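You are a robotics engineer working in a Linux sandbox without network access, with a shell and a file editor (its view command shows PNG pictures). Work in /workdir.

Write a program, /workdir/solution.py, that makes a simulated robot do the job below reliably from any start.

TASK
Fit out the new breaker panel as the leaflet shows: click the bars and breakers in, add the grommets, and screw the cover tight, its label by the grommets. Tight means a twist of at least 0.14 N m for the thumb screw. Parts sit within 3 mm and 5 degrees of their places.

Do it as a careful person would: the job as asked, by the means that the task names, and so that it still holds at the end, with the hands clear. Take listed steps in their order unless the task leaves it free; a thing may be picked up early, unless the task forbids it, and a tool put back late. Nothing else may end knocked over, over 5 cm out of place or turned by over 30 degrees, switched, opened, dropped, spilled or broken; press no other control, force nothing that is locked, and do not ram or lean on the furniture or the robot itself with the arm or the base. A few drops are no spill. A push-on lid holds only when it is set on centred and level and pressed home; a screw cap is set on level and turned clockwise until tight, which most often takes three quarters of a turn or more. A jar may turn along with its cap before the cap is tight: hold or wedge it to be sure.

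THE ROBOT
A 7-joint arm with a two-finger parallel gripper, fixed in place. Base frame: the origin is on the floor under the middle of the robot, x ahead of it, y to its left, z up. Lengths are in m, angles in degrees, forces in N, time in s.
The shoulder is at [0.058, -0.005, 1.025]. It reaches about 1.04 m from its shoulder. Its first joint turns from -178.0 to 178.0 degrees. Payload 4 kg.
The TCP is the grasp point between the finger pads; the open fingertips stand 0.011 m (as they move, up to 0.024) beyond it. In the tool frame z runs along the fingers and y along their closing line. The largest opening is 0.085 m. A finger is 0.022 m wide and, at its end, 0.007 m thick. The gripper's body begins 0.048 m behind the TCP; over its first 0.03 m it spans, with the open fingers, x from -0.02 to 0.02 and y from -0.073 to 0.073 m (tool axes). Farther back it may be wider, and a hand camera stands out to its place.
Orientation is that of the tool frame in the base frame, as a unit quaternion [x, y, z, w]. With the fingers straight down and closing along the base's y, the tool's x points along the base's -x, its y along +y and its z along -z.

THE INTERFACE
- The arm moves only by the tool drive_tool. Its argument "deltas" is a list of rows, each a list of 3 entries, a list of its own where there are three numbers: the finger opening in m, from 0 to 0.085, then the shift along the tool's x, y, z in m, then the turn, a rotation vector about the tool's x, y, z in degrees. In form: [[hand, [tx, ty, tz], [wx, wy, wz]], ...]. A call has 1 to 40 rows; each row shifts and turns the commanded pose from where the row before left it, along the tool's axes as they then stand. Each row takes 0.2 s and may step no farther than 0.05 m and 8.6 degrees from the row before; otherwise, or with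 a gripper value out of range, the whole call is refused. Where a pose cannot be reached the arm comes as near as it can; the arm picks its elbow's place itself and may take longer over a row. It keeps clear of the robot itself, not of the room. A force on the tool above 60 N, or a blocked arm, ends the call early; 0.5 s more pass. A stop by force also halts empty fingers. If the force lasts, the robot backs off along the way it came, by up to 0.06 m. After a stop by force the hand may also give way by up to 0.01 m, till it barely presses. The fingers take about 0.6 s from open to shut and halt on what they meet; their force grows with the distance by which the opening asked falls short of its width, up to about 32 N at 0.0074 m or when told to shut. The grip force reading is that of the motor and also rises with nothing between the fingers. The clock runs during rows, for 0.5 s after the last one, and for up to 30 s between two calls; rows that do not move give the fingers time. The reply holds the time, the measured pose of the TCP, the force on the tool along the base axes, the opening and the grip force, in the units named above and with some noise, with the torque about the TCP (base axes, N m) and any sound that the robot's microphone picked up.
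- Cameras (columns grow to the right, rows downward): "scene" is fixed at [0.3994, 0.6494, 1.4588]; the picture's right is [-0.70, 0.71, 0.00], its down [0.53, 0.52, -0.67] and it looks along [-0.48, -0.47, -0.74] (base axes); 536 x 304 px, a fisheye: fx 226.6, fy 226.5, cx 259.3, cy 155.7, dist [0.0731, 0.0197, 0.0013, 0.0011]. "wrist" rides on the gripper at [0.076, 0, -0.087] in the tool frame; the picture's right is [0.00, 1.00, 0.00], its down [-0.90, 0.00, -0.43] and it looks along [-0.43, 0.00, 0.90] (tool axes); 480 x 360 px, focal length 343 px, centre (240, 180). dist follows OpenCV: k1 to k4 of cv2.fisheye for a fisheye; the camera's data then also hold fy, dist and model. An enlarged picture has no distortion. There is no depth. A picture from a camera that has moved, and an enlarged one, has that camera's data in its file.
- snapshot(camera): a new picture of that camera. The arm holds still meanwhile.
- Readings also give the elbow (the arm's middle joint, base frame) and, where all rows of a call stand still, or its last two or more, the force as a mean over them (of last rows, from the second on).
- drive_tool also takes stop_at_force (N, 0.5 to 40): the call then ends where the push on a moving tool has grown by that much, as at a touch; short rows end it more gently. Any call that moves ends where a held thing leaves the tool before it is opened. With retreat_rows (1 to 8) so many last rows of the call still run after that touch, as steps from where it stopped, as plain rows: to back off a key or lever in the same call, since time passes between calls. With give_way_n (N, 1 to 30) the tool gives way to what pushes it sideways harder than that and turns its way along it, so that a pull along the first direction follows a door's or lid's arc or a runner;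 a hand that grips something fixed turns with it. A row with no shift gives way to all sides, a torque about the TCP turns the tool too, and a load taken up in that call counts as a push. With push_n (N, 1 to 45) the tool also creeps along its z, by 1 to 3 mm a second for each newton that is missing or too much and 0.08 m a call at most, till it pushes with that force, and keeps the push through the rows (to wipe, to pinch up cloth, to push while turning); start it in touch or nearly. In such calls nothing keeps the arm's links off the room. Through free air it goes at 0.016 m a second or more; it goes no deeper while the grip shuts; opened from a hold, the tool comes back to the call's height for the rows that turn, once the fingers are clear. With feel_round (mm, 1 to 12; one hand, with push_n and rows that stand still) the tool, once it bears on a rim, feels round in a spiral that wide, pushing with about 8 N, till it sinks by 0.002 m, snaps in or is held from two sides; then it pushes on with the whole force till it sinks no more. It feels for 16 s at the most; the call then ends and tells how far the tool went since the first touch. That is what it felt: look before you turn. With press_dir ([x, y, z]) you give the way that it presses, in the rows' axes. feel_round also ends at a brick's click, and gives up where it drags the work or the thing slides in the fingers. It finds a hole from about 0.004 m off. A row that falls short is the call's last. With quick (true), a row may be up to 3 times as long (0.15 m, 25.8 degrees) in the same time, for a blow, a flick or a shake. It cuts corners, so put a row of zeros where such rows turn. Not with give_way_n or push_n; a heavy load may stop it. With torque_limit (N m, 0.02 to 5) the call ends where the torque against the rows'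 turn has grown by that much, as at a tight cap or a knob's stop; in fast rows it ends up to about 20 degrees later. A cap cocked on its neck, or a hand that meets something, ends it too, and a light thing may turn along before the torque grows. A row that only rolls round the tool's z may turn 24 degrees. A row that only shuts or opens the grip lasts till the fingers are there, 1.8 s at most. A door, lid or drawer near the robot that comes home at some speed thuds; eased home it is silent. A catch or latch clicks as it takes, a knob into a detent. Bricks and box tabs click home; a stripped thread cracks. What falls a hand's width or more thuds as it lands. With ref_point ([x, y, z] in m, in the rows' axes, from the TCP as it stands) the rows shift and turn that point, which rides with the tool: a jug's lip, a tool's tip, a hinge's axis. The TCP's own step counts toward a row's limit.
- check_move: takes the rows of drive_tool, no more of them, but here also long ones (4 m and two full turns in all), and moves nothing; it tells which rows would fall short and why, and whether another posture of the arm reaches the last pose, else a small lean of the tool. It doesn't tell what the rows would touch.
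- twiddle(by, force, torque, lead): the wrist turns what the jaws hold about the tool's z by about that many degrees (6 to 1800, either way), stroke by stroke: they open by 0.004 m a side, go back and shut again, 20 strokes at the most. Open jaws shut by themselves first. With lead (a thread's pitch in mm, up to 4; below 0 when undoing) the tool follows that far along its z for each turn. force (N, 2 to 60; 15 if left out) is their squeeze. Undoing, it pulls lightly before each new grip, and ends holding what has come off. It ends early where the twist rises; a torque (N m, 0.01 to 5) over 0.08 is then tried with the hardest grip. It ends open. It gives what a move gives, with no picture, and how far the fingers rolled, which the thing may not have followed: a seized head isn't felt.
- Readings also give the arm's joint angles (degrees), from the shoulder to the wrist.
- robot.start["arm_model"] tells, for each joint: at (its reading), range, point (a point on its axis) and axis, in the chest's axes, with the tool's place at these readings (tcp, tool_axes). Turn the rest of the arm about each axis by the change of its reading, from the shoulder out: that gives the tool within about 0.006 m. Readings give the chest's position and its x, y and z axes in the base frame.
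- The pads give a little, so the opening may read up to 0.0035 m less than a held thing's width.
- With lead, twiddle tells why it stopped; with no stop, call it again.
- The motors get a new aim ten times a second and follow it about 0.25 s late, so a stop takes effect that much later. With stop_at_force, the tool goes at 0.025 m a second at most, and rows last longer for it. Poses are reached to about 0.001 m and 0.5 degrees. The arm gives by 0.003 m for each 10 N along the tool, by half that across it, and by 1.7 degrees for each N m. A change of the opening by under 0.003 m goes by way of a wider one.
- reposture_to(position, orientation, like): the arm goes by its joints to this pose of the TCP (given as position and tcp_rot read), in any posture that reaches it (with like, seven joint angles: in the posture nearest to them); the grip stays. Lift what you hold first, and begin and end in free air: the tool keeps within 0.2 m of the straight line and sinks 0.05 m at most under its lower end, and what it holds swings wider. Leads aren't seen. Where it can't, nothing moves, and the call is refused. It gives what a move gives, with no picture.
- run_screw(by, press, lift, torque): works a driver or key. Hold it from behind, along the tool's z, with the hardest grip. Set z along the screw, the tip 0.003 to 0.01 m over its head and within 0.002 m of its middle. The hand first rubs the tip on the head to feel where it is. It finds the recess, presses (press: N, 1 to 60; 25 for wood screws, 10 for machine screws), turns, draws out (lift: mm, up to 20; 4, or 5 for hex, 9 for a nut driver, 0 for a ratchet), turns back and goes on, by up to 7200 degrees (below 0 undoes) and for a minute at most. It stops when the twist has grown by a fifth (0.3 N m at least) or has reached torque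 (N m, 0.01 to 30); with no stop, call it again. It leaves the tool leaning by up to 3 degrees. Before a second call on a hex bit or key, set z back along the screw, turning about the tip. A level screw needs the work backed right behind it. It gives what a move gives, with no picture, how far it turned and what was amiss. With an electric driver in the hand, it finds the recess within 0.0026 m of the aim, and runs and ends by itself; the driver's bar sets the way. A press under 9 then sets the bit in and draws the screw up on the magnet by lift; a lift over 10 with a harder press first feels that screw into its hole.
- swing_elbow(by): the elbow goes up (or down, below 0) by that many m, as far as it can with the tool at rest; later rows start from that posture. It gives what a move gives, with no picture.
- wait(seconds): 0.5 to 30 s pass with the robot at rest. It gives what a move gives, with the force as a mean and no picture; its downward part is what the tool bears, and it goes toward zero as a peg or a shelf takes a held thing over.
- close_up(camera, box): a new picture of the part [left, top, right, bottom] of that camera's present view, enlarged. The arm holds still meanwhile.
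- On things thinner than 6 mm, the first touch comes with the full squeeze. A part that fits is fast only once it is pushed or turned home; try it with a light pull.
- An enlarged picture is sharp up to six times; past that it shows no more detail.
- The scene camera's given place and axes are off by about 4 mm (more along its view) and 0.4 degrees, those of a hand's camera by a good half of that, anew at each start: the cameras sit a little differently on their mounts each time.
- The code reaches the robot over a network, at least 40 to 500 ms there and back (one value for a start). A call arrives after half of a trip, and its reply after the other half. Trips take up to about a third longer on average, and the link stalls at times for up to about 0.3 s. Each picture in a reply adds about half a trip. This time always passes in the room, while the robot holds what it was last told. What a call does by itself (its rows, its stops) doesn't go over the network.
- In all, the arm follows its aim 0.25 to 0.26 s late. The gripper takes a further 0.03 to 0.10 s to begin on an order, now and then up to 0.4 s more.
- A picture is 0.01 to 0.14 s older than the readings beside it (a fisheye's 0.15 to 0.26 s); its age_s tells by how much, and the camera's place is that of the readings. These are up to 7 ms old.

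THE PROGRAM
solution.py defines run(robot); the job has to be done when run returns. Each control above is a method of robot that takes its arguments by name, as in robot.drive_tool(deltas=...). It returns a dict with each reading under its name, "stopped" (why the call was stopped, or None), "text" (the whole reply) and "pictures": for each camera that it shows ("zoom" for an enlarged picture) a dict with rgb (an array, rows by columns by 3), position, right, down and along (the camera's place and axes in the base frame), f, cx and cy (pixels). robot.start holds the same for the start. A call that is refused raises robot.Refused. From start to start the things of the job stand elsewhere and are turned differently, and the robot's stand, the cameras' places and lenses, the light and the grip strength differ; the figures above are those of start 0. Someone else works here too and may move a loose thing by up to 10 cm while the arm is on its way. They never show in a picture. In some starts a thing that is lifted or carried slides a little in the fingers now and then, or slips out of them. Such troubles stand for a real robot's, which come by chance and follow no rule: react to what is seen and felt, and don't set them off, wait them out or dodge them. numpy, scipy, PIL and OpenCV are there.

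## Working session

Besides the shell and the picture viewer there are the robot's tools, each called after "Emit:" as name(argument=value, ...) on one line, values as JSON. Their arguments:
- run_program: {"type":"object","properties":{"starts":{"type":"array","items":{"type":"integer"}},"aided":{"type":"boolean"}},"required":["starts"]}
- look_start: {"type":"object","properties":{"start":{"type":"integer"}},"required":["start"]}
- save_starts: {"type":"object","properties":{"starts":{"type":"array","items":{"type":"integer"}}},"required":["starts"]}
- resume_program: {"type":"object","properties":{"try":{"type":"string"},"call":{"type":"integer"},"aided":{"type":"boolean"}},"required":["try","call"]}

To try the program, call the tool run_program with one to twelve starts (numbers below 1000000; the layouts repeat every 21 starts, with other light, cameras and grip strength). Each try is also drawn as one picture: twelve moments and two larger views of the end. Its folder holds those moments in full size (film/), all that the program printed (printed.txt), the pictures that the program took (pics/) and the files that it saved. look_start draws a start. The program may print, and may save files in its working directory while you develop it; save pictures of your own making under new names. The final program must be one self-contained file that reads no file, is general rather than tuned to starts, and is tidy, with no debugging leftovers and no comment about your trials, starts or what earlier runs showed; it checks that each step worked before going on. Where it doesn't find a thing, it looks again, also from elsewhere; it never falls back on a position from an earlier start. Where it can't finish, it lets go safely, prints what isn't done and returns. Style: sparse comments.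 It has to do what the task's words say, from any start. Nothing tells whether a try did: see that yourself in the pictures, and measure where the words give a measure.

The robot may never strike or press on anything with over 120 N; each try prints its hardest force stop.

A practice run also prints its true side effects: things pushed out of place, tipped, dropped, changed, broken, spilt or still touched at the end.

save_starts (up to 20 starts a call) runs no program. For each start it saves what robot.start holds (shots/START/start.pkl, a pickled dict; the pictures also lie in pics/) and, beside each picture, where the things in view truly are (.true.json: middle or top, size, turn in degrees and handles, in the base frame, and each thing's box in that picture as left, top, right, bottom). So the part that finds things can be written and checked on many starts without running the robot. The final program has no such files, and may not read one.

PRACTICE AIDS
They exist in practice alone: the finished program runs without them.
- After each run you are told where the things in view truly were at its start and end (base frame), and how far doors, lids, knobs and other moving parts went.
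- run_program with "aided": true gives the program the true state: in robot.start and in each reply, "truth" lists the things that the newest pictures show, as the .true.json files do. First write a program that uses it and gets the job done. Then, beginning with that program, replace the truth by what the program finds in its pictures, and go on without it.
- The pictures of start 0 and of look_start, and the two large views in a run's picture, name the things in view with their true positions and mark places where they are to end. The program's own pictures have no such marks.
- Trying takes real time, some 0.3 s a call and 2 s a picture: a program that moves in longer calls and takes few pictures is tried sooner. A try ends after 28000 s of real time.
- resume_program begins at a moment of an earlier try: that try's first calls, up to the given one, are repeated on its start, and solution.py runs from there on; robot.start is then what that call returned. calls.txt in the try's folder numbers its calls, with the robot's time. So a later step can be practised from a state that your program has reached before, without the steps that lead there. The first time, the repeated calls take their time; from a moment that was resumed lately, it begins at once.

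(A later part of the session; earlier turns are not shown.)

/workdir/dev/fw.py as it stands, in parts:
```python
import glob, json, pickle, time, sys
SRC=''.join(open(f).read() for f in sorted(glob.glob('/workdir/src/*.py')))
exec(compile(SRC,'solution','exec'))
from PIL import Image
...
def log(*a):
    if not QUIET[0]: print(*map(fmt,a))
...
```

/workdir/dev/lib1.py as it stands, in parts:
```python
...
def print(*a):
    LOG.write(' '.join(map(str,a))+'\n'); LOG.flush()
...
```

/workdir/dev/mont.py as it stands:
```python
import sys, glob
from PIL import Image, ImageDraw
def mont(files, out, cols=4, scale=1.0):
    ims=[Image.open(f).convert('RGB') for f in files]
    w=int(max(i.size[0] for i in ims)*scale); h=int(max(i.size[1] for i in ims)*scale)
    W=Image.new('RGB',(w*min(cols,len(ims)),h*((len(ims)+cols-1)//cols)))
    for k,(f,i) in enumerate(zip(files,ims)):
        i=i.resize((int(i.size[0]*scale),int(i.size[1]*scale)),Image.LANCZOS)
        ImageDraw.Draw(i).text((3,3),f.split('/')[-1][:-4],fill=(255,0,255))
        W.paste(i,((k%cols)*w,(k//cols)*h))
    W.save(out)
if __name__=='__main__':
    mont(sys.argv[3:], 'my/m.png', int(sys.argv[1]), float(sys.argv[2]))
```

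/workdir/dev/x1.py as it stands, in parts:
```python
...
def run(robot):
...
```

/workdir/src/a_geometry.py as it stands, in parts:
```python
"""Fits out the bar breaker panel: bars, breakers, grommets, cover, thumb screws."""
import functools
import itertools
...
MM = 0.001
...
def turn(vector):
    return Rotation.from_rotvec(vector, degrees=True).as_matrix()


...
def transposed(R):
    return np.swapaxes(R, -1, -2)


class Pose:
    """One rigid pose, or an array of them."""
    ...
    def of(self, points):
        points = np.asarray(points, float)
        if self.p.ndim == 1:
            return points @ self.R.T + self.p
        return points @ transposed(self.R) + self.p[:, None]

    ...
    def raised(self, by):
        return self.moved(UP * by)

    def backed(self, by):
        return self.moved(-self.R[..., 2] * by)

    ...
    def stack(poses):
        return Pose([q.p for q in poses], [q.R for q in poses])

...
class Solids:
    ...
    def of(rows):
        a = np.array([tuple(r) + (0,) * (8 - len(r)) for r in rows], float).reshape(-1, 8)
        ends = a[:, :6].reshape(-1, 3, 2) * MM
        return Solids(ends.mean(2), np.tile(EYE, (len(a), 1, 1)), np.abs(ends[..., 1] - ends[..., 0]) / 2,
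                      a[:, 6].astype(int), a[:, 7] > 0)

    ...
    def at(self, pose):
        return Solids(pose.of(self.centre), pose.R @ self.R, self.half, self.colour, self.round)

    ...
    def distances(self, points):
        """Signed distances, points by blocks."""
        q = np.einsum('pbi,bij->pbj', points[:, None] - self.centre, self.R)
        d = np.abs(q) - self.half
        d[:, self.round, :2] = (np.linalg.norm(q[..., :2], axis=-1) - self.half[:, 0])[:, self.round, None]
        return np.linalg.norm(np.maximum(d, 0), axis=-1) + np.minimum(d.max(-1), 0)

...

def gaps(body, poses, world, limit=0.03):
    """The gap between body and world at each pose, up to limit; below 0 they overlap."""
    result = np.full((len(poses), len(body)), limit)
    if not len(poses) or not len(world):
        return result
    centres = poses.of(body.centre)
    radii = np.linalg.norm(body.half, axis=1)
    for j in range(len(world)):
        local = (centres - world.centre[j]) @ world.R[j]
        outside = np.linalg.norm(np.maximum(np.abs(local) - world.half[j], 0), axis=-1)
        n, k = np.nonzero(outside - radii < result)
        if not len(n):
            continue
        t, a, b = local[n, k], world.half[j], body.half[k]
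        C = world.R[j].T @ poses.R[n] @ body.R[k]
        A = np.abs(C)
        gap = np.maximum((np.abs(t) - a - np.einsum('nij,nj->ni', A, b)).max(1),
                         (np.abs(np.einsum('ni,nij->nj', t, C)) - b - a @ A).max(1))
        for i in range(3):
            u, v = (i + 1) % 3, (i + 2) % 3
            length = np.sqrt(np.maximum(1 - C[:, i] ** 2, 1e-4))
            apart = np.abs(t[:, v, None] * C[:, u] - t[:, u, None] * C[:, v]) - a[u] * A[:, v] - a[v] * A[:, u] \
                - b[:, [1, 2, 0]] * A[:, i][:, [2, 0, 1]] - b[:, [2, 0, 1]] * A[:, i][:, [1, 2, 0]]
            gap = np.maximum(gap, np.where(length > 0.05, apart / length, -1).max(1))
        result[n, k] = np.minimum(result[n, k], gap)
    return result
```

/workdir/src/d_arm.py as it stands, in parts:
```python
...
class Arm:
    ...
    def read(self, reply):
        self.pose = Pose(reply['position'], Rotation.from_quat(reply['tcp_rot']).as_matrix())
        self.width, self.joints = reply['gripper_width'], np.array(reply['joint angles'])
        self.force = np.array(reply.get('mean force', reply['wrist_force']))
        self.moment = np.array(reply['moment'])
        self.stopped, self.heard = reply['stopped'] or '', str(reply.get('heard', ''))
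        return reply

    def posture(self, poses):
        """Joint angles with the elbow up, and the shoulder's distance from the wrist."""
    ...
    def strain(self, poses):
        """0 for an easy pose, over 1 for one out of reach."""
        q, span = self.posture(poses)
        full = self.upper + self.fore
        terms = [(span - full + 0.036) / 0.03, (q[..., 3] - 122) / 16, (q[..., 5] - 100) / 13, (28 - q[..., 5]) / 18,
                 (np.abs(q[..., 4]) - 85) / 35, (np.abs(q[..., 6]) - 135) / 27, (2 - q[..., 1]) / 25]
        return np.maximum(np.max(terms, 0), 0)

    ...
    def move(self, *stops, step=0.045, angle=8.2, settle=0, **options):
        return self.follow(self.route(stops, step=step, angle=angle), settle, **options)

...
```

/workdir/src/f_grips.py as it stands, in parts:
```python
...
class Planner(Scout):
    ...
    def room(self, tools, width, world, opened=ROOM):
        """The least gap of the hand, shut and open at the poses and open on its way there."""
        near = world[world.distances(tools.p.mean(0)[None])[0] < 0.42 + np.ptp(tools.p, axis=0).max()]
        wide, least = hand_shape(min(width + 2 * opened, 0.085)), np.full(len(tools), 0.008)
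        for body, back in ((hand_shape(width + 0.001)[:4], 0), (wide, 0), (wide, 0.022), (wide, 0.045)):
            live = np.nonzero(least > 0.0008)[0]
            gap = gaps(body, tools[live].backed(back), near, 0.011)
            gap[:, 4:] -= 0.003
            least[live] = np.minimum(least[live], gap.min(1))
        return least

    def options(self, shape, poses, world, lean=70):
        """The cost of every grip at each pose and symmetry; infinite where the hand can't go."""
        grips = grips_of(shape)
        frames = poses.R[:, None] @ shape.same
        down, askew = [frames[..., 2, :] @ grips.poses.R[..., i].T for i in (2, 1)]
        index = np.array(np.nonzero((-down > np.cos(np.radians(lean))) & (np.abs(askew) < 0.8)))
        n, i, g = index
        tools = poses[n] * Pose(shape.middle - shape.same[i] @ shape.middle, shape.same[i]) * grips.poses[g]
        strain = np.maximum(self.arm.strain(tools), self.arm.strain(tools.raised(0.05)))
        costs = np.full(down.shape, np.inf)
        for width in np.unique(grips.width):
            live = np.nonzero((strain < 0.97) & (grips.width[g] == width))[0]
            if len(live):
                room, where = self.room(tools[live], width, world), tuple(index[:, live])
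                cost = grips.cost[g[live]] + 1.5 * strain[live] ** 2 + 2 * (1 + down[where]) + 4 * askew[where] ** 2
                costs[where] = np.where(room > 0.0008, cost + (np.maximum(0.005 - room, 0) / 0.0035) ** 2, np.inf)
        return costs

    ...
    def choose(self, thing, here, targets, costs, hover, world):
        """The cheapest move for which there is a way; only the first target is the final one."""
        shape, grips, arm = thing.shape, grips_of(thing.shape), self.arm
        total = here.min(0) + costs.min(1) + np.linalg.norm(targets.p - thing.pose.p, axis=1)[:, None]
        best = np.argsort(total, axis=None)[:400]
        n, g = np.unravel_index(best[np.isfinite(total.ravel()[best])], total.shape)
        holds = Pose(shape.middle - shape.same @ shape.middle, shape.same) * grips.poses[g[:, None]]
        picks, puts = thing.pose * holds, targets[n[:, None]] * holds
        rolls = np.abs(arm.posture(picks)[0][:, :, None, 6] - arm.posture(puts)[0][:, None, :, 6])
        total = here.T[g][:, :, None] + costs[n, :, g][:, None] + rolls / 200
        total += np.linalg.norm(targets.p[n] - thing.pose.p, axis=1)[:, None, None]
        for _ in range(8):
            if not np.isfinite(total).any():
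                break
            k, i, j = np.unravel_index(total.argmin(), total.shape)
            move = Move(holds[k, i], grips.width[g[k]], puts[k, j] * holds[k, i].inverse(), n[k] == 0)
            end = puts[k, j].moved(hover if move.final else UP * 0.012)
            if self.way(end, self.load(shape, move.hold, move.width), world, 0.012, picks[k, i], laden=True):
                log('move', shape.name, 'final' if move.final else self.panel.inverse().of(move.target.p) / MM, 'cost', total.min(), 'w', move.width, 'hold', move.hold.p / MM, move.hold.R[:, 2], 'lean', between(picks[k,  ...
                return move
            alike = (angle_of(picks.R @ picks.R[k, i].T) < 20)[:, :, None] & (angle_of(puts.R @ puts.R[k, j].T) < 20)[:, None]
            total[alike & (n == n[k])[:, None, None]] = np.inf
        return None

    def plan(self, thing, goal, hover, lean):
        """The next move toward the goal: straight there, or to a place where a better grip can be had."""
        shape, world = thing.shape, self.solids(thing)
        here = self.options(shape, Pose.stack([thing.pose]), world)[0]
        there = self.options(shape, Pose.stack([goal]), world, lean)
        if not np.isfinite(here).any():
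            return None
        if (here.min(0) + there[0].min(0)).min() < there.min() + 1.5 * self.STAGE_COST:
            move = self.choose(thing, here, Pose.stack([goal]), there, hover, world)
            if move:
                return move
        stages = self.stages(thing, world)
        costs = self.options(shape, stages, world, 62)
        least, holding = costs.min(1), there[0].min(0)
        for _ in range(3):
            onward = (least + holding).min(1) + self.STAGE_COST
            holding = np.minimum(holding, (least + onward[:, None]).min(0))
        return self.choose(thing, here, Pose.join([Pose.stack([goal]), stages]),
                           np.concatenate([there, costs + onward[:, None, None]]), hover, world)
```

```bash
            stops = self.way(pose * self.hold, self.load(thing.shape, self.hold, self.width), self.solids(thing), margin, laden=True)
            arrived = stops and arm.move(*stops, step=0.02, settle=2)
            log(' carry', arrived, stops and [q.p[2] - self.table for q in stops], arm.stopped)
            self.check_grip()
            if arrived:
                return
        raise Failure(f'there is no way to carry the {thing.shape.name}')

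    def look_in_hand(self):
        """Measures how the thing sits in the fingers, since it may have slid."""
        arm, shape = self.arm, self.held.shape
        arm.hold_still(1)
        self.check_grip()
        view = arm.picture().expect(self.scenery(self.held))
        slack = (0.002, 0.0001, 0.002, 0.002, 0.03, 0.002)
        fits = [align(shape, self.held_pose.raised(-slide), [view], slack, (2, 1.5, 1, 0.5, 0.3, 0.3), arm.pose.R)
                for slide in (0, 0.003, 0.006, 0.009)]
        pose, fit = max(fits, key=lambda fit: fit[1])
        log(' in hand', shape.name, [f[1] for f in fits], arm.pose.R.T @ (pose.of(shape.middle) - self.held_pose.of(shape.middle)) / MM, turn_vector(arm.pose.R.T @ pose.R @ self.held_pose.R.T @ arm.pose.R))
        keep(self, 'hand', view, shape, self.held_pose)
        if fit > 0.45 and np.linalg.norm(pose.of(shape.middle) - self.held_pose.of(shape.middle)) > 0.0018:
            self.hold = pose.inverse() * arm.pose

    def lower(self, target, force, beyond):
        """Goes straight down till the force is met; gives the height that is left."""
        arm = self.arm
        arm.move(arm.aim.raised(target.p[2] - self.held_pose.p[2] - beyond), step=0.004, stop_at_force=force, settle=1)
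        log(' lower', (self.held_pose.p - target.p) @ self.panel.R / MM, arm.force, arm.heard, arm.stopped[:50])
        self.check_grip()
        return self.held_pose.p[2] - target.p[2]

    def hover(self, pose, within=0.0004):
        self.arm.move(pose * self.hold, step=0.008, settle=1)
        self.check_grip()
        self.arm.home_in(pose * self.hold, within)
        self.check_grip()

    def release(self):
        thing, arm = self.held, self.arm
        thing.pose = self.held_pose
        self.let_go(self.opening_for(arm.pose, self.width, self.solids(thing)))

    def set_down(self, target):
        thing = self.held
        self.carry(target.raised(0.012))
        self.look_in_hand()
        self.hover(target.raised(0.005), 0.001)
        self.lower(target, 2, 0.004)
        self.release()
        thing.pose = thing.shape.levelled(thing.pose, self.table) or thing.pose

    def insert(self, seat, target):
        """Pushes the held part home, trying round about where it lands on an edge."""
        arm, thing = self.arm, self.held
        self.look_in_hand()
        for dx, dy in ((0, 0), (1, 0), (-1, 0), (0, 1), (0, -1), (1, 1), (-1, -1), (1, -1), (-1, 1), (2, 0), (-2, 0)):
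            self.hover(target.moved(self.panel.R @ [dx * MM, dy * MM, seat.entry + 0.003]))
            left = self.lower(target, seat.push, 0.008)
            if 'snap' in arm.heard or left < 0.002:
                self.release()
                thing.pose = target
                return
            arm.move(arm.aim.raised(seat.entry + 0.004 - left), step=0.005)
            self.check_grip()
        raise Failure(f'the {thing.shape.name} does not go in')

    def verify(self, thing):
        shape, view = thing.shape, self.arm.picture()
        seen = Sighting(self.evidence(shape, [view], thing), thing.pose, (0.003,) * 3 + (0.03,) * 3, (3, 2, 1.5, 1, 0.7))
        keep(self, 'placed', view, shape, thing.pose)
        log(' verify', seen.fit, seen.colour, seen.edge, (seen.pose.of(shape.middle) - thing.middle) @ self.panel.R / MM, turn_vector(seen.pose.R @ thing.pose.R.T) @ self.panel.R)
        thing.placed = True

    def install(self, seat):
        goal = self.panel * Pose(seat.spot)
        hover = self.panel.R @ [seat.aside, 0, seat.entry + 0.012]
        for _ in range(12):
            for thing in self.lost():
                self.seek(thing)
            loose = [thing for thing in self.things if thing.shape is seat.shape and not thing.placed]
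            loose.sort(key=lambda thing: np.linalg.norm(thing.middle - goal.p))
            try:
                for thing in loose:
                    move = self.plan(thing, goal, hover, 47)
                    if move:
                        break
                else:
                    raise Failure(f'there is no grip for the {seat.shape.name}')
                self.pick(thing, move)
                if move.final:
                    self.carry(move.target.moved(hover))
                    self.insert(seat, move.target)
                    self.verify(thing)
                    return
                self.set_down(move.target)
            except Mishap as mishap:
                log('MISHAP', mishap)
        raise Failure(f'the {seat.shape.name} could not be fitted')
E
sed -i 's/^import itertools/import functools\nimport itertools/' src/a_geometry.py
cat > dev/hook.py <<'E'


import time, pickle, os, traceback
np.set_printoptions(suppress=True, linewidth=250, precision=2)
LOG=open('log.txt','w'); CLOCK=[0,0.0]; T0=time.process_time()
def fmt(a):
    if isinstance(a,(float,np.floating)): return '%.3g'%a
    if isinstance(a,np.ndarray): return '['+' '.join('%.*f'%(1 if np.abs(a).max()>1.01 else 3,x) for x in a.ravel())+']'
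    if isinstance(a,list): return '['+' '.join(map(fmt,a))+']'
    return str(a)
def log(*a): LOG.write('%d %.0f/%.0f '%(CLOCK[0],CLOCK[1],time.process_time()-T0)+' '.join(map(fmt,a))+'\n'); LOG.flush()
def state(s): return dict(panel=(s.panel.p,s.panel.R),table=s.table,mount=(s.arm.mount.p,s.arm.mount.R),tone=s.arm.tone,lens=(s.arm.lens.p,s.arm.lens.R),width=s.arm.width,opening=s.arm.opening,
    arm=(s.arm.shoulder,s.arm.upper,s.arm.fore,s.arm.wrist),tool=(s.arm.pose.p,s.arm.pose.R),things=[(t.shape.name,None if t.pose is None else (t.pose.p,t.pose.R),t.placed) for t in s.things],call=CLOCK[0])
def keep(s,kind,view,shape,pose):
    with open('keep.pkl','ab') as f: pickle.dump(dict(state(s),kind=kind,shape=shape.name,pose=(pose.p,pose.R)),f)
def checkpoint(s,name):
    s.arm.hold_still(1); pickle.dump(state(s),open(f'state_{name}.pkl','wb')); log('CHECKPOINT',name)
def restore(s,path):
    d=pickle.load(open(path,'rb')); a=s.arm
    s.panel,s.table,a.mount,a.tone,a.opening,s.surveyed=Pose(*d['panel']),d['table'],Pose(*d['mount']),d['tone'],d['opening'],True
    for t,(n,p,placed) in zip(s.things,d['things']): t.pose,t.placed=p and Pose(*p),placed
    CLOCK[0]=d['call']
class Spy:
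    def __init__(s,robot,first=None):
        s.robot,s.start,s.Refused=robot,robot.start,robot.Refused
        if first: s.start={**pickle.load(open(first,'rb')),**{k:v for k,v in robot.start.items() if k!='pictures'}}
        else: pickle.dump(dict(robot.start),open('start.pkl','wb'))
    def __getattr__(s,name):
        def call(**k):
            CLOCK[0]+=1; r=getattr(s.robot,name)(**k); CLOCK[1]=r.get('t',CLOCK[1]); s.last=r; return r
        return call
E
cat > dev/x2.py <<'E'
def run(robot):
    s=Fitter(Spy(robot))
    try:
        s.survey(); checkpoint(s,'survey')
        for k,seat in enumerate(leaflet_seats()):
            s.install(seat); checkpoint(s,str(k))
        print('done')
    except Exception as e:
        log(traceback.format_exc()); print('failed',e)
E
cat > dev/build.sh <<'E'
#!/bin/bash
cd /workdir; cat src/*.py dev/hook.py "$@" > solution.py; python3 -c "import ast;ast.parse(open('solution.py').read())" && wc -l solution.py
E
cat >> dev/fw.py <<'E'
np.set_printoptions(suppress=True,linewidth=250,precision=2)
def fmt(a):
    if isinstance(a,(float,np.floating)): return '%.3g'%a
    if isinstance(a,np.ndarray): return '['+' '.join('%.*f'%(1 if np.abs(a).max()>1.01 else 3,x) for x in a.ravel())+']'
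    if isinstance(a,list): return '['+' '.join(map(fmt,a))+']'
    return str(a)
QUIET=[0]
def log(*a):
    if not QUIET[0]: print(*map(fmt,a))
def keep(*a): pass
class Dummy:
    Refused=KeyError
    def __init__(s,n): s.start=pickle.load(open(f'/workdir/shots/{n}/start.pkl','rb'))
def job_of(r):
    n=int(r.split('start')[1])%21; s=Fitter(Dummy(n)); items=loaditems(r); s.panel=items[0][1]; s.table=s.panel.p[2]-0.0004; s.surveyed=True
    for sh,p in items[1:]: next(t for t in s.things if t.shape is sh and t.pose is None).pose=p
    return s
E
cat > dev/t11.py <<'E'
from fw import *
for sh in (MAIN,RED_20,GROUND_BAR,GROMMET,SCREW,COVER):
    t=time.time(); g=grips_of(sh); print(sh.name,len(g.cost),time.time()-t)
for i in sys.argv[1:]:
    r=RUNS[int(i)]; s=job_of(r); print(r,s.arm.upper,s.arm.fore,s.arm.wrist)
    for seat in leaflet_seats():
        t=time.time(); goal=s.panel*Pose(seat.spot); hover = s.panel.R @ [seat.aside, 0, seat.entry + 0.012]
        th=min([t for t in s.things if t.shape is seat.shape and not t.placed],key=lambda t:np.linalg.norm(t.middle-goal.p))
        for k in range(4):
            m=s.plan(th,goal,hover,47)
            if m is None: print('NONE',th.shape.name); break
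            th.pose=m.target
            if m.final: break
        th.pose,th.placed=goal,True
        if time.time()-t>1.5: print('   %.1fs'%(time.time()-t))
E
cd dev; export OMP_NUM_THREADS=1; python3 t11.py 0
```

```text
main breaker 5624 1.2777843475341797
red breaker 6534 1.5524325370788574
ground bar 8826 0.8326053619384766
grommet 2172 0.27585649490356445
thumb screw 2544 0.25809192657470703
cover 1708 1.6896448135375977
/workdir/runs/011_start0 0.4208091729038235 0.3144609514709259 0.30740008080154074Traceback (most recent call last):
  File "/workdir/dev/t11.py", line 10, in <module>
    m=s.plan(th,goal,hover,47)
  File "solution", line 1340, in plan
  File "solution", line 1316, in choose
  File "solution", line 757, in posture
  File "solution", line 26, in about
    def loadrun(r):
               ^^^^
  File "solution", line 22, in turn
    cv2.circle(im,(int(round((u+.5)*k-.5)),int(round((v+.5)*k-.5))),1 if k>1.5 else 0,c[0] if c else (255,0,255),-1)
    ^^^^^^^^^^^^^^^^^^^^^^^^^^^^^^^^^^^^^^^^^
  File "scipy/spatial/transform/_rotation.pyx", line 1280, in scipy.spatial.transform._rotation.Rotation.from_rotvec
ValueError: Expected `rot_vec` to have shape (3,) or (N, 3), got (48, 2, 3)
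```

```bash
cd /workdir; python3 - <<'E'
def sub(f,a,b,n=1):
    s=open(f).read(); assert s.count(a)>=1,(f,a); open(f,'w').write(s.replace(a,b) if n==0 else s.replace(a,b,n))
sub('src/a_geometry.py',"""    return Rotation.from_rotvec(vector, degrees=True).as_matrix()
""","""    flat = np.array(vector, float).reshape(-1, 3)
    return (Rotation.from_rotvec(flat, degrees=True).as_matrix() if len(flat) else flat).reshape(np.shape(vector) + (3,))
""")
E
cat > dev/sub.py <<'E'
import glob
def sub(f,a,b,n=1):
    f=glob.glob('/workdir/src/'+f+'_*.py')[0] if len(f)==1 else f
    s=open(f).read(); assert s.count(a)>=1,(f,a); open(f,'w').write(s.replace(a,b) if n==0 else s.replace(a,b,n))
def cut(f,a,b,new=''):
    f=glob.glob('/workdir/src/'+f+'_*.py')[0] if len(f)==1 else f
    s=open(f).read(); i=s.index(a); j=s.index(b,i+1) if b else len(s); open(f,'w').write(s[:i]+new+s[j:])
E
sed -i "s/^exec(compile(SRC,'solution','exec'))/open('\/tmp\/src_all.py','w').write(SRC); exec(compile(SRC,'\/tmp\/src_all.py','exec'))/" dev/fw.py
cd dev; export OMP_NUM_THREADS=1; python3 t11.py 0
```

```text
main breaker 5624 1.4806747436523438
red breaker 6534 1.9971623420715332
ground bar 8826 0.9079182147979736
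grommet 2172 0.2834916114807129
thumb screw 2544 0.2627692222595215
cover 1708 2.0862722396850586
/workdir/runs/011_start0 0.4208091729038235 0.3144609514709259 0.30740008080154074
move neutral bar final cost 2.86 w 0.012 hold [6.3 -0.0 31.0] [-0.259 0.000 -0.966] lean 15 15
   2.2s
move ground bar final cost 7.36 w 0.012 hold [-62.7 0.0 32.9] [0.259 0.000 -0.966] lean 15 15
   24.8s
move main breaker final cost 0.475 w 0.044 hold [0.0 0.0 71.4] [0.000 0.000 -1.000] lean 0.000115 0.0348
   2.2s
move double breaker final cost 0.971 w 0.044 hold [0.0 0.0 71.4] [0.000 0.000 -1.000] lean 0.000115 0.0348
   5.0s
move red breaker final cost 2.05 w 0.044 hold [-2.0 0.0 74.2] [0.500 0.000 -0.866] lean 30 30
   9.1s
move blue breaker final cost 1.48 w 0.044 hold [1.2 0.0 73.6] [0.259 0.000 -0.966] lean 15 15
   3.8s
move yellow breaker [-250.0 -125.0 -0.3] cost 4.31 w 0.018 hold [0.0 0.0 54.8] [0.000 0.000 -1.000] lean 0.000115 0.000115
move yellow breaker final cost 1.63 w 0.044 hold [1.2 0.0 73.6] [0.259 0.000 -0.966] lean 15 15
   35.2s
move red breaker final cost 1.91 w 0.044 hold [1.2 0.0 73.6] [0.259 0.000 -0.966] lean 15 15
   2.8s
move red breaker [-500.0 100.0 -0.1] cost 4.34 w 0.044 hold [5.0 0.0 73.3] [-0.259 0.000 -0.966] lean 15 15
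move red breaker final cost 1.72 w 0.044 hold [1.2 0.0 73.6] [0.259 0.000 -0.966] lean 15 15
   15.0s
move blue breaker [-275.0 25.0 -0.3] cost 4.57 w 0.044 hold [0.0 0.0 71.4] [0.000 0.000 -1.000] lean 0.000115 0.000115
move blue breaker [-275.0 25.0 -0.3] cost 4.47 w 0.044 hold [0.0 0.0 71.4] [0.000 0.000 -1.000] lean 0.000115 0.000115
move blue breaker [-275.0 25.0 -0.3] cost 4.47 w 0.044 hold [0.0 0.0 71.4] [0.000 0.000 -1.000] lean 0.000115 0.000115
move blue breaker [-275.0 25.0 -0.3] cost 4.47 w 0.044 hold [0.0 0.0 71.4] [0.000 0.000 -1.000] lean 0.000115 0.000115
   128.0s
move yellow breaker final cost 2.74 w 0.044 hold [-2.0 0.0 74.2] [0.500 0.000 -0.866] lean 30 30
   2.5s
move blue breaker final cost 3.4 w 0.044 hold [-2.0 0.0 74.2] [0.500 0.000 -0.866] lean 30 30
   2.0s
move grommet final cost 0.216 w 0.013 hold [0.0 0.0 33.3] [0.000 0.000 -1.000] lean 0.000115 0.0348
move grommet final cost 1.5 w 0.013 hold [-5.0 0.0 37.8] [0.000 0.000 -1.000] lean 0.000115 0.0348
move grommet final cost 1.52 w 0.013 hold [-12.0 0.0 32.8] [0.500 -0.000 -0.866] lean 30 30
```

```bash
cd /workdir/dev; export OMP_NUM_THREADS=1; python3 - <<'E'
from sub import *
cut('a','def gaps(',None,'''def gaps(body, poses, world, limit=0.03):
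    """The gap between each block of the body and the world at each pose, up to limit; below 0 they overlap."""
    result = np.full((len(poses), len(body)), limit)
    extent = (np.abs(world.R) @ world.half[..., None])[..., 0] + limit
    world_low, world_high = world.centre - extent, world.centre + extent
    for first in range(0, len(poses), 400):
        part = poses[first:first + 400]
        centres, axes = part.of(body.centre), part.R[:, None] @ body.R
        extent = (np.abs(axes) @ body.half[..., None])[..., 0]
        low, high = centres - extent, centres + extent
        k, j = np.nonzero(((low.min(0)[:, None] < world_high) & (high.max(0)[:, None] > world_low)).all(-1))
        n, pair = np.nonzero(((low[:, k] < world_high[j]) & (high[:, k] > world_low[j])).all(-1))
        k, j = k[pair], j[pair]
        t, a, b = np.einsum('ni,nij->nj', centres[n, k] - world.centre[j], world.R[j]), world.half[j], body.half[k]
        C = transposed(world.R[j]) @ axes[n, k]
        A = np.abs(C)
        gap = np.maximum((np.abs(t) - a - np.einsum('nij,nj->ni', A, b)).max(1),
                         (np.abs(np.einsum('ni,nij->nj', t, C)) - b - np.einsum('ni,nij->nj', a, A)).max(1))
        n, k, t, a, b, C, A, gap = [x[gap < limit] for x in (n, k, t, a, b, C, A, gap)]
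        for i in range(3):
            u, v = (i + 1) % 3, (i + 2) % 3
            length = np.sqrt(np.maximum(1 - C[:, i] ** 2, 1e-4))
            apart = np.abs(t[:, v, None] * C[:, u] - t[:, u, None] * C[:, v]) - a[:, u, None] * A[:, v] - a[:, v, None] * A[:, u] \\
                - b[:, [1, 2, 0]] * A[:, i][:, [2, 0, 1]] - b[:, [2, 0, 1]] * A[:, i][:, [1, 2, 0]]
            gap = np.maximum(gap, np.where(length > 0.05, apart / length, -1).max(1))
        np.minimum.at(result, (first + n, k), gap)
    return result


''')
sub('f',"""        near = world[world.distances(tools.p.mean(0)[None])[0] < 0.42 + np.ptp(tools.p, axis=0).max()]
""","")
sub('f',"tools[live].backed(back), near,","tools[live].backed(back), world,")
sub('f',"def options(self, shape, poses, world, lean=70):","def options(self, shape, poses, world, lean=70, lift=0.05):")
sub('f',"self.arm.strain(tools.raised(0.05))","self.arm.strain(tools.raised(lift))")
sub('f',"there = self.options(shape, Pose.stack([goal]), world, lean)","there = self.options(shape, Pose.stack([goal]), world, lean, 0.09)")
sub('f',"""            alike = (""","""            log('  no way', total.min(), move.width, move.hold.p / MM, arm.posture(picks[k, i])[0], arm.posture(end)[0], arm.strain(picks[k, i]), arm.strain(end))
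            alike = (""")
E
python3 -m cProfile -s cumtime t11.py 0 | cut -c1-220 | head -75
```

```text
main breaker 5624 1.1986699104309082
red breaker 6534 1.365427017211914
ground bar 8826 0.9876813888549805
grommet 2172 0.27722811698913574
thumb screw 2544 0.22034740447998047
cover 1708 1.3425273895263672
/workdir/runs/011_start0 0.4208091729038235 0.3144609514709259 0.30740008080154074
move neutral bar final cost 5.02 w 0.012 hold [27.5 -0.0 33.0] [-0.259 0.000 -0.966] lean 15 15
move ground bar final cost 7.36 w 0.012 hold [-62.7 0.0 32.9] [0.259 0.000 -0.966] lean 15 15
   8.0s
move main breaker final cost 0.475 w 0.044 hold [0.0 0.0 71.4] [0.000 0.000 -1.000] lean 0.000115 0.0348
move double breaker final cost 1.05 w 0.044 hold [0.0 0.0 71.4] [0.000 0.000 -1.000] lean 0.000115 0.0348
   2.5s
move red breaker final cost 1.15 w 0.044 hold [1.2 0.0 73.6] [0.259 0.000 -0.966] lean 15 15
move blue breaker final cost 1.48 w 0.044 hold [1.2 0.0 73.6] [0.259 0.000 -0.966] lean 15 15
   2.4s
move yellow breaker [-250.0 -125.0 -0.3] cost 4.31 w 0.018 hold [0.0 0.0 54.8] [0.000 0.000 -1.000] lean 0.000115 0.000115
move yellow breaker final cost 1.63 w 0.044 hold [1.2 0.0 73.6] [0.259 0.000 -0.966] lean 15 15
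   12.2s
move red breaker final cost 2.04 w 0.044 hold [1.2 0.0 73.6] [0.259 0.000 -0.966] lean 15 15
   1.6s
move red breaker [-500.0 100.0 -0.1] cost 4.82 w 0.044 hold [5.0 0.0 73.3] [-0.259 0.000 -0.966] lean 15 15
move red breaker final cost 2.2 w 0.044 hold [1.2 0.0 73.6] [0.259 0.000 -0.966] lean 15 15
   7.6s
  no way 3.59 0.076 [8.5 0.0 39.6] [28.1 45.1 0.0 96.0 7.5 24.4 -18.5] [4.5 74.9 0.0 19.8 11.7 75.8 -51.3] 0.201 0.844
  no way 3.59 0.076 [8.5 0.0 39.6] [28.1 45.1 0.0 96.0 7.5 24.4 -18.5] [4.5 74.9 0.0 19.8 11.7 75.8 -51.3] 0.201 0.844
move blue breaker [-275.0 25.0 -0.3] cost 4.9 w 0.044 hold [0.0 0.0 71.4] [0.000 0.000 -1.000] lean 0.000115 0.000115
move blue breaker final cost 2.14 w 0.044 hold [-2.0 0.0 74.2] [0.500 0.000 -0.866] lean 30 30
   17.3s
move yellow breaker final cost 2.74 w 0.044 hold [-2.0 0.0 74.2] [0.500 0.000 -0.866] lean 30 30
   2.1s
move blue breaker final cost 3.4 w 0.044 hold [-2.0 0.0 74.2] [0.500 0.000 -0.866] lean 30 30
   1.7s
move grommet final cost 0.216 w 0.013 hold [0.0 0.0 33.3] [0.000 0.000 -1.000] lean 0.000115 0.0348
move grommet final cost 1.5 w 0.013 hold [-5.0 0.0 37.8] [0.000 0.000 -1.000] lean 0.000115 0.0348
move grommet final cost 1.52 w 0.013 hold [-12.0 0.0 32.8] [0.500 -0.000 -0.866] lean 30 30
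         7772401 function calls (7752143 primitive calls) in 67.117 seconds

   Ordered by: cumulative time

   ncalls  tottime  percall  cumtime  percall filename:lineno(function)
    388/1    0.005    0.000   67.118   67.118 {built-in method builtins.exec}
        1    0.005    0.005   67.118   67.118 t11.py:1(<module>)
       18    0.045    0.003   60.351    3.353 src_all.py:1334(plan)
     1652   26.764    0.016   42.621    0.026 src_all.py:179(gaps)
       40    0.396    0.010   40.209    1.005 src_all.py:1269(options)
      105    0.067    0.001   31.900    0.304 src_all.py:1259(room)
       19    0.022    0.001   19.811    1.043 src_all.py:1309(choose)
       20    0.029    0.001   19.707    0.985 src_all.py:961(way)
     1360    0.163    0.000   12.820    0.009 src_all.py:789(route)
     9232    0.439    0.000   12.190    0.001 src_all.py:774(line)
       10    0.000    0.000   10.319    1.032 src_all.py:1231(grips_of)
       10    0.002    0.000   10.319    1.032 src_all.py:1196(__init__)
       24    1.596    0.067   10.316    0.430 src_all.py:1201(sample)
   228871    9.472    0.000    9.472    0.000 {method 'reduce' of 'numpy.ufunc' objects}
    10718    1.937    0.000    7.608    0.001 src_all.py:751(posture)
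     1360    0.122    0.000    6.435    0.005 src_all.py:950(passable)
    45511    0.082    0.000    5.745    0.000 {method 'max' of 'numpy.ndarray' objects}
    47710    0.080    0.000    5.686    0.000 einsumfunc.py:1057(einsum)
    45511    0.041    0.000    5.664    0.000 _methods.py:41(_amax)
    47710    5.606    0.000    5.606    0.000 {built-in method numpy._core._multiarray_umath.c_einsum}
    97159    2.861    0.000    3.396    0.000 src_all.py:21(turn)
    69223    0.198    0.000    3.179    0.000 src_all.py:26(about)
     1444    0.152    0.000    3.028    0.002 src_all.py:766(strain)
     9472    0.157    0.000    2.971    0.000 src_all.py:42(swing)
    30944    0.442    0.000    2.847    0.000 src_all.py:38(between)
    20762    0.754    0.000    2.293    0.000 numeric.py:1556(cross)
    13088    0.036    0.000    2.229    0.000 {method 'all' of 'numpy.ndarray' objects}
    13088    0.016    0.000    2.192    0.000 _methods.py:66(_all)
    18464    0.561    0.000    2.151    0.000 src_all.py:781(at)
   101609    0.876    0.000    1.731    0.000 _linalg.py:2623(norm)
    71600    0.595    0.000    1.728    0.000 src_all.py:16(unit)
       57    0.004    0.000    1.683    0.030 __init__.py:1(<module>)
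   104654    0.173    0.000    1.623    0.000 fromnumeric.py:51(_wrapfunc)
    62286    0.386    0.000    1.391    0.000 numeric.py:1482(moveaxis)
```

```bash
cd /workdir/dev; export OMP_NUM_THREADS=1; python3 - <<'E'
from sub import *
sub('f',"def plan(self, thing, goal, hover, lean):","def plan(self, thing, goal, hover, lean, lift):")
sub('f',"world, lean, 0.09)","world, lean, lift)")
sub('g',"move = self.plan(thing, goal, hover, 47)","move = self.plan(thing, goal, hover, 47, 0.085 if seat.aside else 0.045)")
sub('t11.py',"hover,47)","hover,47,0.085 if seat.aside else 0.045)")
sub('a','"""Fits out the bar breaker panel: bars, breakers, grommets, cover, thumb screws."""\n','"""Fits out the bar breaker panel: bars, breakers, grommets, cover, thumb screws."""\n')
E
./build.sh dev/x2.py
```

```text
1592 solution.py
```

Emit:
run_program(starts=[44,0])

```text
start 44: the program ran to its end; ended at 666 s after 250 calls; force stops 0; side effects: none; picture: runs/013_start44/film.png
truly, at the start (base frame, m): cable grommet middle [0.393, -0.396, 0.752], turned 22.0 degrees; cable grommet middle [0.412, -0.477, 0.752], turned -86.0 degrees; cable grommet middle [0.52, -0.553, 0.752], turned -23.0 degrees; panel cover middle [0.469, -0.753, 0.762], turned 96.0 degrees; neutral bar middle [0.31, -0.25, 0.748], turned -86.0 degrees; ground bar middle [0.391, -0.261, 0.748], turned 112.0 degrees; main breaker middle [0.366, -0.102, 0.775], turned -112.0 degrees; double breaker middle [0.372, -0.015, 0.775], turned 124.0 degrees; breaker middle [0.701, -0.105, 0.775], turned -65.0 degrees; breaker middle [0.485, -0.107, 0.775], turned -96.0 degrees; breaker middle [0.431, 0.098, 0.775], turned 44.0 degrees; breaker middle [0.477, -0.013, 0.775], turned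 -88.0 degrees; breaker middle [0.614, -0.02, 0.775], turned -92.0 degrees; breaker middle [0.706, -0.006, 0.775], turned -18.0 degrees; breaker middle [0.589, -0.128, 0.775], turned 43.0 degrees; breaker middle [0.481, -0.054, 0.775], turned -89.0 degrees
truly, at the end (base frame, m): cable grommet middle [0.393, -0.396, 0.752], turned 22.0 degrees; cable grommet middle [0.412, -0.477, 0.752], turned -86.0 degrees; cable grommet middle [0.52, -0.553, 0.752], turned -23.0 degrees; panel cover middle [0.469, -0.753, 0.762], turned 96.0 degrees; neutral bar middle [0.605, -0.352, 0.783], turned 90.0 degrees; ground bar middle [0.591, 0.124, 0.748], turned 150.0 degrees; main breaker middle [0.366, -0.102, 0.775], turned -112.0 degrees; double breaker middle [0.372, -0.015, 0.775], turned 124.0 degrees; breaker middle [0.701, -0.105, 0.775], turned -65.0 degrees; breaker middle [0.485, -0.107, 0.775], turned -96.0 degrees; breaker middle [0.431, 0.098, 0.775], turned 44.0 degrees; breaker middle [0.477, -0.013, 0.775], turned -88.0 degrees; breaker middle [0.614, -0.02, 0.775], turned -92.0 degrees; breaker middle [0.706, -0.006, 0.775], turned -18.0 degrees; breaker middle [0.589, -0.128, 0.775], turned 43.0 degrees; breaker middle [0.481, -0.054, 0.775], turned -89.0 degrees
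failed the ground bar could not be fitted

start 0: the program ran to its end; ended at 594 s after 230 calls; force stops 0; side effects: none; picture: runs/013_start0/film.png
truly, at the start (base frame, m): cable grommet middle [0.657, -0.045, 0.752], turned 147.0 degrees; cable grommet middle [0.73, -0.139, 0.752], turned 180.0 degrees; cable grommet middle [0.806, -0.178, 0.752], turned -140.0 degrees; panel cover middle [0.982, -0.23, 0.77], turned -118.0 degrees; neutral bar middle [0.528, -0.009, 0.748], turned 95.0 degrees; ground bar middle [0.563, 0.06, 0.748], turned -45.0 degrees; main breaker middle [0.421, 0.118, 0.775], turned -71.0 degrees; double breaker middle [0.326, 0.278, 0.775], turned -108.0 degrees; breaker middle [0.628, 0.377, 0.775], turned -51.0 degrees; breaker middle [0.549, 0.161, 0.775], turned 39.0 degrees; breaker middle [0.448, 0.326, 0.775], turned -156.0 degrees; breaker middle [0.414, 0.228, 0.775], turned 152.0 degrees; breaker middle [0.574, 0.485, 0.775], turned -97.0 degrees; breaker middle [0.593, 0.405, 0.775], turned 134.0 degrees; breaker middle [0.693, 0.263, 0.775], turned -173.0 degrees; breaker middle [0.566, 0.253, 0.775], turned 17.0 degrees
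truly, at the end (base frame, m): cable grommet middle [0.657, -0.045, 0.752], turned 147.0 degrees; cable grommet middle [0.73, -0.139, 0.752], turned 180.0 degrees; cable grommet middle [0.806, -0.178, 0.752], turned -140.0 degrees; panel cover middle [0.982, -0.23, 0.77], turned -118.0 degrees; neutral bar middle [0.817, 0.11, 0.78], turned -45.0 degrees; ground bar middle [0.418, 0.454, 0.748], turned 0.0 degrees; main breaker middle [0.421, 0.118, 0.775], turned -71.0 degrees; double breaker middle [0.326, 0.278, 0.775], turned -108.0 degrees; breaker middle [0.628, 0.377, 0.775], turned -51.0 degrees; breaker middle [0.549, 0.161, 0.775], turned 39.0 degrees; breaker middle [0.448, 0.326, 0.775], turned -156.0 degrees; breaker middle [0.414, 0.228, 0.775], turned 152.0 degrees; breaker middle [0.574, 0.485, 0.775], turned -97.0 degrees; breaker middle [0.593, 0.405, 0.775], turned 134.0 degrees; breaker middle [0.693, 0.263, 0.775], turned -173.0 degrees; breaker middle [0.566, 0.253, 0.775], turned 17.0 degrees
failed the ground bar could not be fitted
```

```bash
cd /workdir; grep -v " stock" runs/013_start44/log.txt | cut -c1-200 | head -40;  grep -v " stock" runs/013_start0/log.txt | cut -c1-200 | head -24
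```

```text
4 9/1 panel fit 0.888
14 39/3 calibrated 0.881 [0.538 -0.350 0.740] -90.3 [-0.1 1.7 -3.6] [0.147 -0.206 -0.037]
29 96/33 CHECKPOINT survey
29 96/40 move neutral bar [-482.6 50.0 69.6] cost 11.5 w 0.012 hold [-12.9 0.0 -14.6] [0.500 0.000 0.866] lean 30 60
31 109/40  inspect neutral bar 0.822 0.732 0.754 [0.403 -0.036 -0.000] [-0.000 0.000 -0.319]
35 117/40  grip True 12.3 [-0.122 -0.448 -0.513] [-0.510 -0.170 0.250]
36 126/41  carry True [0.165 0.165 0.0953] 
38 128/41  in hand neutral bar [0.462 0.364 0.411 0.368] [0.326 0.002 0.128] [0.001 -0.282 0.001]
41 134/41  lower [0.2 -0.4 -1.2] [0.600 0.200 0.000]  stopped in row 4: the force on the tool changed by
44 139/46 move neutral bar [-500.0 175.0 -0.4] cost 5.73 w 0.012 hold [-14.1 0.0 25.0] [0.866 -0.000 -0.500] lean 30 60
46 148/46  inspect neutral bar 0.566 0.256 0.489 [-0.9 2.0 0.0] [-0.000 0.000 0.062]
50 157/46  grip True 11.8 [0.344 0.246 -0.153] [-0.040 0.010 -0.080]
51 161/47  carry True [0.14 0.0368 0.0368] 
53 163/47  in hand neutral bar [0.439 0.5 0.478 0.462] [-2.5 0.0 1.5] [-0.001 0.018 0.000]
55 167/47  lower [0.5 1.4 -3.6] [1.3 -0.2 0.0]  stopped in row 4: the force on the tool changed by
58 173/47 move neutral bar final cost 0.737 w 0.012 hold [0.0 0.0 28.8] [0.000 0.000 -1.000] lean 0.000115 0.000115
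60 180/48  inspect neutral bar 0.58 0.908 0.48 [-1.6 2.0 -0.0] [0.000 0.000 -0.043]
64 188/48  grip True 11.9 [-0.399 0.380 -0.270] [-0.150 0.170 -0.330]
65 197/48  carry True [0.11 0.11 0.0784] 
67 198/48  in hand neutral bar [0.579 0.54 0.533 0.546] [0.039 -0.004 0.031] [-0.001 -0.005 -0.003]
71 206/48  lower [0.2 0.3 4.6] [0.200 0.700 0.800]  stopped in row 5: the force on the tool changed by
77 215/48  lower [0.7 -0.2 4.5] [-0.100 -0.200 -0.200]  stopped in row 5: the force on the tool changed by
81 222/48  lower [-1.5 -0.5 4.6] [-0.300 0.600 0.600]  stopped in row 5: the force on the tool changed by
84 227/48  lower [0.5 1.7 2.6] [-0.4 0.7 1.4]  stopped in row 5: the force on the tool changed by
90 236/48  lower [0.1 -0.9 4.7] [0.000 0.200 -0.200]  stopped in row 5: the force on the tool changed by
98 249/49  lower [0.6 1.1 3.1] [0.800 0.100 -0.800]  stopped in row 5: the force on the tool changed by
106 261/49  lower [-0.9 -0.8 3.9] [-0.900 0.700 0.400]  stopped in row 5: the force on the tool changed by
114 273/49  lower [1.0 -1.3 3.8] [0.200 0.300 0.400]  stopped in row 5: the force on the tool changed by
117 278/49  lower [-0.8 1.4 1.2] [-0.6 0.8 2.1]  stopped in row 5: the force on the tool changed by
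121 284/49  verify 0.561 0.193 0.432 [1.7 0.7 -0.2] [-0.026 0.028 0.518]
122 286/49 CHECKPOINT 0
122 286/56 move ground bar [-475.0 50.0 14.9] cost 14.9 w 0.012 hold [20.0 -0.0 -13.8] [0.000 -0.000 1.000] lean 0.000115 0.000115
124 300/57  inspect ground bar 0.715 0.877 0.699 [0.879 -0.658 -0.000] [-0.0 -0.0 1.0]
129 309/57  grip True 11.7 [-0.076 -0.419 0.430] [-0.250 0.260 0.480]
130 318/57  carry True [0.112 0.112 0.0415] 
132 319/58  in hand ground bar [0.586 0.636 0.698 0.757] [0.0 -0.1 9.0] [-0.000 -0.013 0.000]
135 325/58  lower [0.6 0.0 -3.9] [0.7 0.1 -2.1]  
138 330/63 move ground bar [-467.4 50.0 69.6] cost 11 w 0.012 hold [12.9 -0.0 -14.6] [-0.500 0.000 0.866] lean 30 60
140 341/63  inspect ground bar 0.876 -0.627 0.573 [0.065 -0.384 -0.000] [0.000 0.000 -0.367]
140 341/63 MISHAP the ground bar is not where it was
3 6/1 panel fit 0.185
5 10/1 panel fit 0.751
15 32/4 calibrated 0.856 [0.770 0.064 0.741] -45 [-0.204 -0.667 0.860] [0.146 -0.143 -0.064]
30 76/30 CHECKPOINT survey
30 76/42 move neutral bar [-532.4 23.0 69.6] cost 13.4 w 0.012 hold [-13.8 0.0 -9.5] [0.866 -0.000 0.500] lean 60 30
32 92/42  inspect neutral bar 0.859 0.466 0.715 [-0.8 3.0 0.0] [-0.000 -0.000 0.441]
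38 100/43  grip True 12 [0.401 -0.495 -0.286] [-0.090 0.060 0.060]
39 103/43  carry False [0.0646 0.22 0.136 0.0963] stopped in row 12: the held thing left the tool; the commanded pose is now the measured one
39 103/43  DROP neutral bar [-210.1 -146.5 114.8] 0
40 105/43 MISHAP the neutral bar slipped out of the fingers
45 112/46  hunt neutral bar [-183.9 -224.5 7.3] [0.000 -0.000 -1.000] 0.808 0.838 0.745 4.28e+03
45 112/46  hunt neutral bar [-183.9 -224.5 7.3] [0.000 -0.000 -1.000] 0.809 0.838 0.746 4.28e+03
45 112/46  hunt neutral bar [-184.0 -224.5 7.3] [-0.000 0.000 -1.000] 0.809 0.838 0.746 4.28e+03
45 112/46  hunt neutral bar [-183.9 -224.5 7.3] [0.000 0.000 -1.000] 0.807 0.842 0.743 4.28e+03
45 112/46  hunt neutral bar [-183.9 -224.4 7.3] [-0.000 -0.000 -1.000] 0.802 0.837 0.749 4.28e+03
45 112/46  hunt neutral bar [-183.8 -224.0 7.3] [-0.000 -0.000 -1.000] 0.734 0.816 0.739 4.28e+03
45 112/46  hunt neutral bar [-184.4 -224.0 7.3] [-0.000 -0.000 -1.000] 0.765 0.815 0.717 4.27e+03
49 119/48  hunt neutral bar [-184.0 -224.8 7.3] [-0.000 0.000 -1.000] 0.823 0.849 0.679 4.03e+03
49 119/48  hunt neutral bar [-184.0 -224.6 7.3] [0.000 -0.000 -1.000] 0.78 0.843 0.691 4.02e+03
49 119/48  hunt neutral bar [-184.0 -224.9 7.3] [0.000 -0.000 -1.000] 0.796 0.854 0.666 4.02e+03
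49 119/48  hunt neutral bar [-184.0 -224.6 7.2] [0.000 0.000 -1.000] 0.784 0.842 0.688 4.02e+03
49 119/48  hunt neutral bar [-184.0 -224.7 7.2] [-0.000 -0.000 -1.000] 0.791 0.85 0.69 4.02e+03
49 119/48  hunt neutral bar [-183.9 -227.6 10.2] [-0.018 0.381 -0.924] 0.686 0.865 0.602 3.93e+03
49 119/48  hunt neutral bar [-184.0 -224.5 7.3] [-0.000 -0.000 -1.000] 0.773 0.842 0.694 4.02e+03
```

```bash
cd /workdir; tail -n 1 runs/013_start*/log.txt | cut -c1-100; grep -B3 Traceback runs/013_start*/log.txt | cut -c1-120; ls -la --time-style=full-iso runs/013_start0/ | head -20; ls runs/013_start44/pics/*.png | sed 's/.*\///' | tr '\n' ' '; cd runs/013_start44/pics; python3 - <<'E'
from PIL import Image
import numpy as np,glob
fs=[f for f in sorted(glob.glob('*_wrist.png')) if int(f[:3]) in (31,38,46,53,60,67,121,124,132)]
print(fs)
import subprocess
import os
d=os.getcwd(); os.chdir('/workdir'); subprocess.run(['python3','dev/mont.py','3','1']+[d+'/'+f for f in fs])
E
```

```text
==> runs/013_start0/log.txt <==


==> runs/013_start44/log.txt <==

runs/013_start0/log.txt-228 577/271 move ground bar [-517.6 27.0 69.6] cost 10.8 w 0.012 hold [12.9 -0.0 -14.6] [-0.500 
runs/013_start0/log.txt-230 594/272  inspect ground bar 0.938 -0.358 0.643 [0.181 0.368 0.000] [-0.000 -0.000 -0.076]
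runs/013_start0/log.txt-230 594/272 MISHAP the ground bar is not where it was
runs/013_start0/log.txt:230 594/272 Traceback (most recent call last):
--
runs/013_start44/log.txt-248 651/193 move ground bar [-467.4 50.0 69.6] cost 11 w 0.012 hold [12.9 0.0 -14.6] [-0.500 0.
runs/013_start44/log.txt-250 665/193  inspect ground bar 0.916 -0.495 0.601 [0.437 0.080 0.000] [-0.000 -0.000 -0.000]
runs/013_start44/log.txt-250 665/193 MISHAP the ground bar is not where it was
runs/013_start44/log.txt:250 665/193 Traceback (most recent call last):
total 2568
drwxr-xr-x  4 agent agent    4096 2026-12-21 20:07:42.761648953 +0000 .
drwxr-xr-x 28 agent agent    4096 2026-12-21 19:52:03.185616571 +0000 ..
-rw-r--r--  1 agent agent    4981 1970-01-01 00:00:00.000000000 +0000 calls.txt
drwxr-xr-x  2 agent agent    4096 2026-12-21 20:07:42.657648950 +0000 film
-rw-r--r--  1 agent agent 1338226 1970-01-01 00:00:00.000000000 +0000 film.png
-rw-r--r--  1 agent agent  113573 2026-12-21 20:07:02.405647562 +0000 keep.pkl
-rw-r--r--  1 agent agent   22469 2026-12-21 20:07:02.409647563 +0000 log.txt
drwxr-xr-x  2 agent agent    4096 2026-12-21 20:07:02.178831645 +0000 pics
-rw-r--r--  1 agent agent      42 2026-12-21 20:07:02.409647563 +0000 printed.txt
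-rw-r--r--  1 agent agent   85633 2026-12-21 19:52:03.194430600 +0000 solution.py
-rw-r--r--  1 agent agent 1010042 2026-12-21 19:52:05.886089860 +0000 start.pkl
-rw-r--r--  1 agent agent    5217 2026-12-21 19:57:23.534467485 +0000 state_0.pkl
-rw-r--r--  1 agent agent    5217 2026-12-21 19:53:47.684117288 +0000 state_survey.pkl
000_scene.png 000_wrist.png 005_wrist.png 008_wrist.png 010_wrist.png 013_wrist.png 016_wrist.png 019_wrist.png 022_wrist.png 024_wrist.png 027_wrist.png 029_wrist.png 032_wrist.png 034_wrist.png 037_wrist.png 042_wrist.png 051_wrist.png 061_wrist.png 069_wrist.png 078_wrist.png 086_wrist.png 146_wrist.png 150_wrist.png 159_wrist.png 168_wrist.png 171_wrist.png 173_wrist.png 175_wrist.png 178_wrist.png 180_wrist.png 183_wrist.png 186_wrist.png 188_wrist.png 190_wrist.png 193_wrist.png 196_wrist.png 198_wrist.png 200_wrist.png 202_wrist.png 205_wrist.png 208_wrist.png 210_wrist.png 212_wrist.png 214_wrist.png 217_wrist.png 220_wrist.png 222_wrist.png 224_wrist.png 226_wrist.png 229_wrist.png 232_wrist.png 234_wrist.png 236_wrist.png 238_wrist.png 241_wrist.png 244_wrist.png 246_wrist.png 248_wrist.png 250_wrist.png 253_wrist.png 256_wrist.png 258_wrist.png 260_wrist.png 262_wrist.png 265_wrist.png 268_wrist.png 270_wrist.png 272_wrist.png 274_wrist.png 277_wrist.png 280_wrist.png 282_wrist.png 284_wrist.png 286_wrist.png 288_wrist.png []Traceback (most recent call last):
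  File "/workdir/dev/mont.py", line 13, in <module>
    mont(sys.argv[3:], 'my/m.png', int(sys.argv[1]), float(sys.argv[2]))
    ~~~~^^^^^^^^^^^^^^^^^^^^^^^^^^^^^^^^^^^^^^^^^^^^^^^^^^^^^^^^^^^^^^^^
  File "/workdir/dev/mont.py", line 5, in mont
    w=int(max(i.size[0] for i in ims)*scale); h=int(max(i.size[1] for i in ims)*scale)
          ~~~^^^^^^^^^^^^^^^^^^^^^^^^
ValueError: max() iterable argument is empty
```

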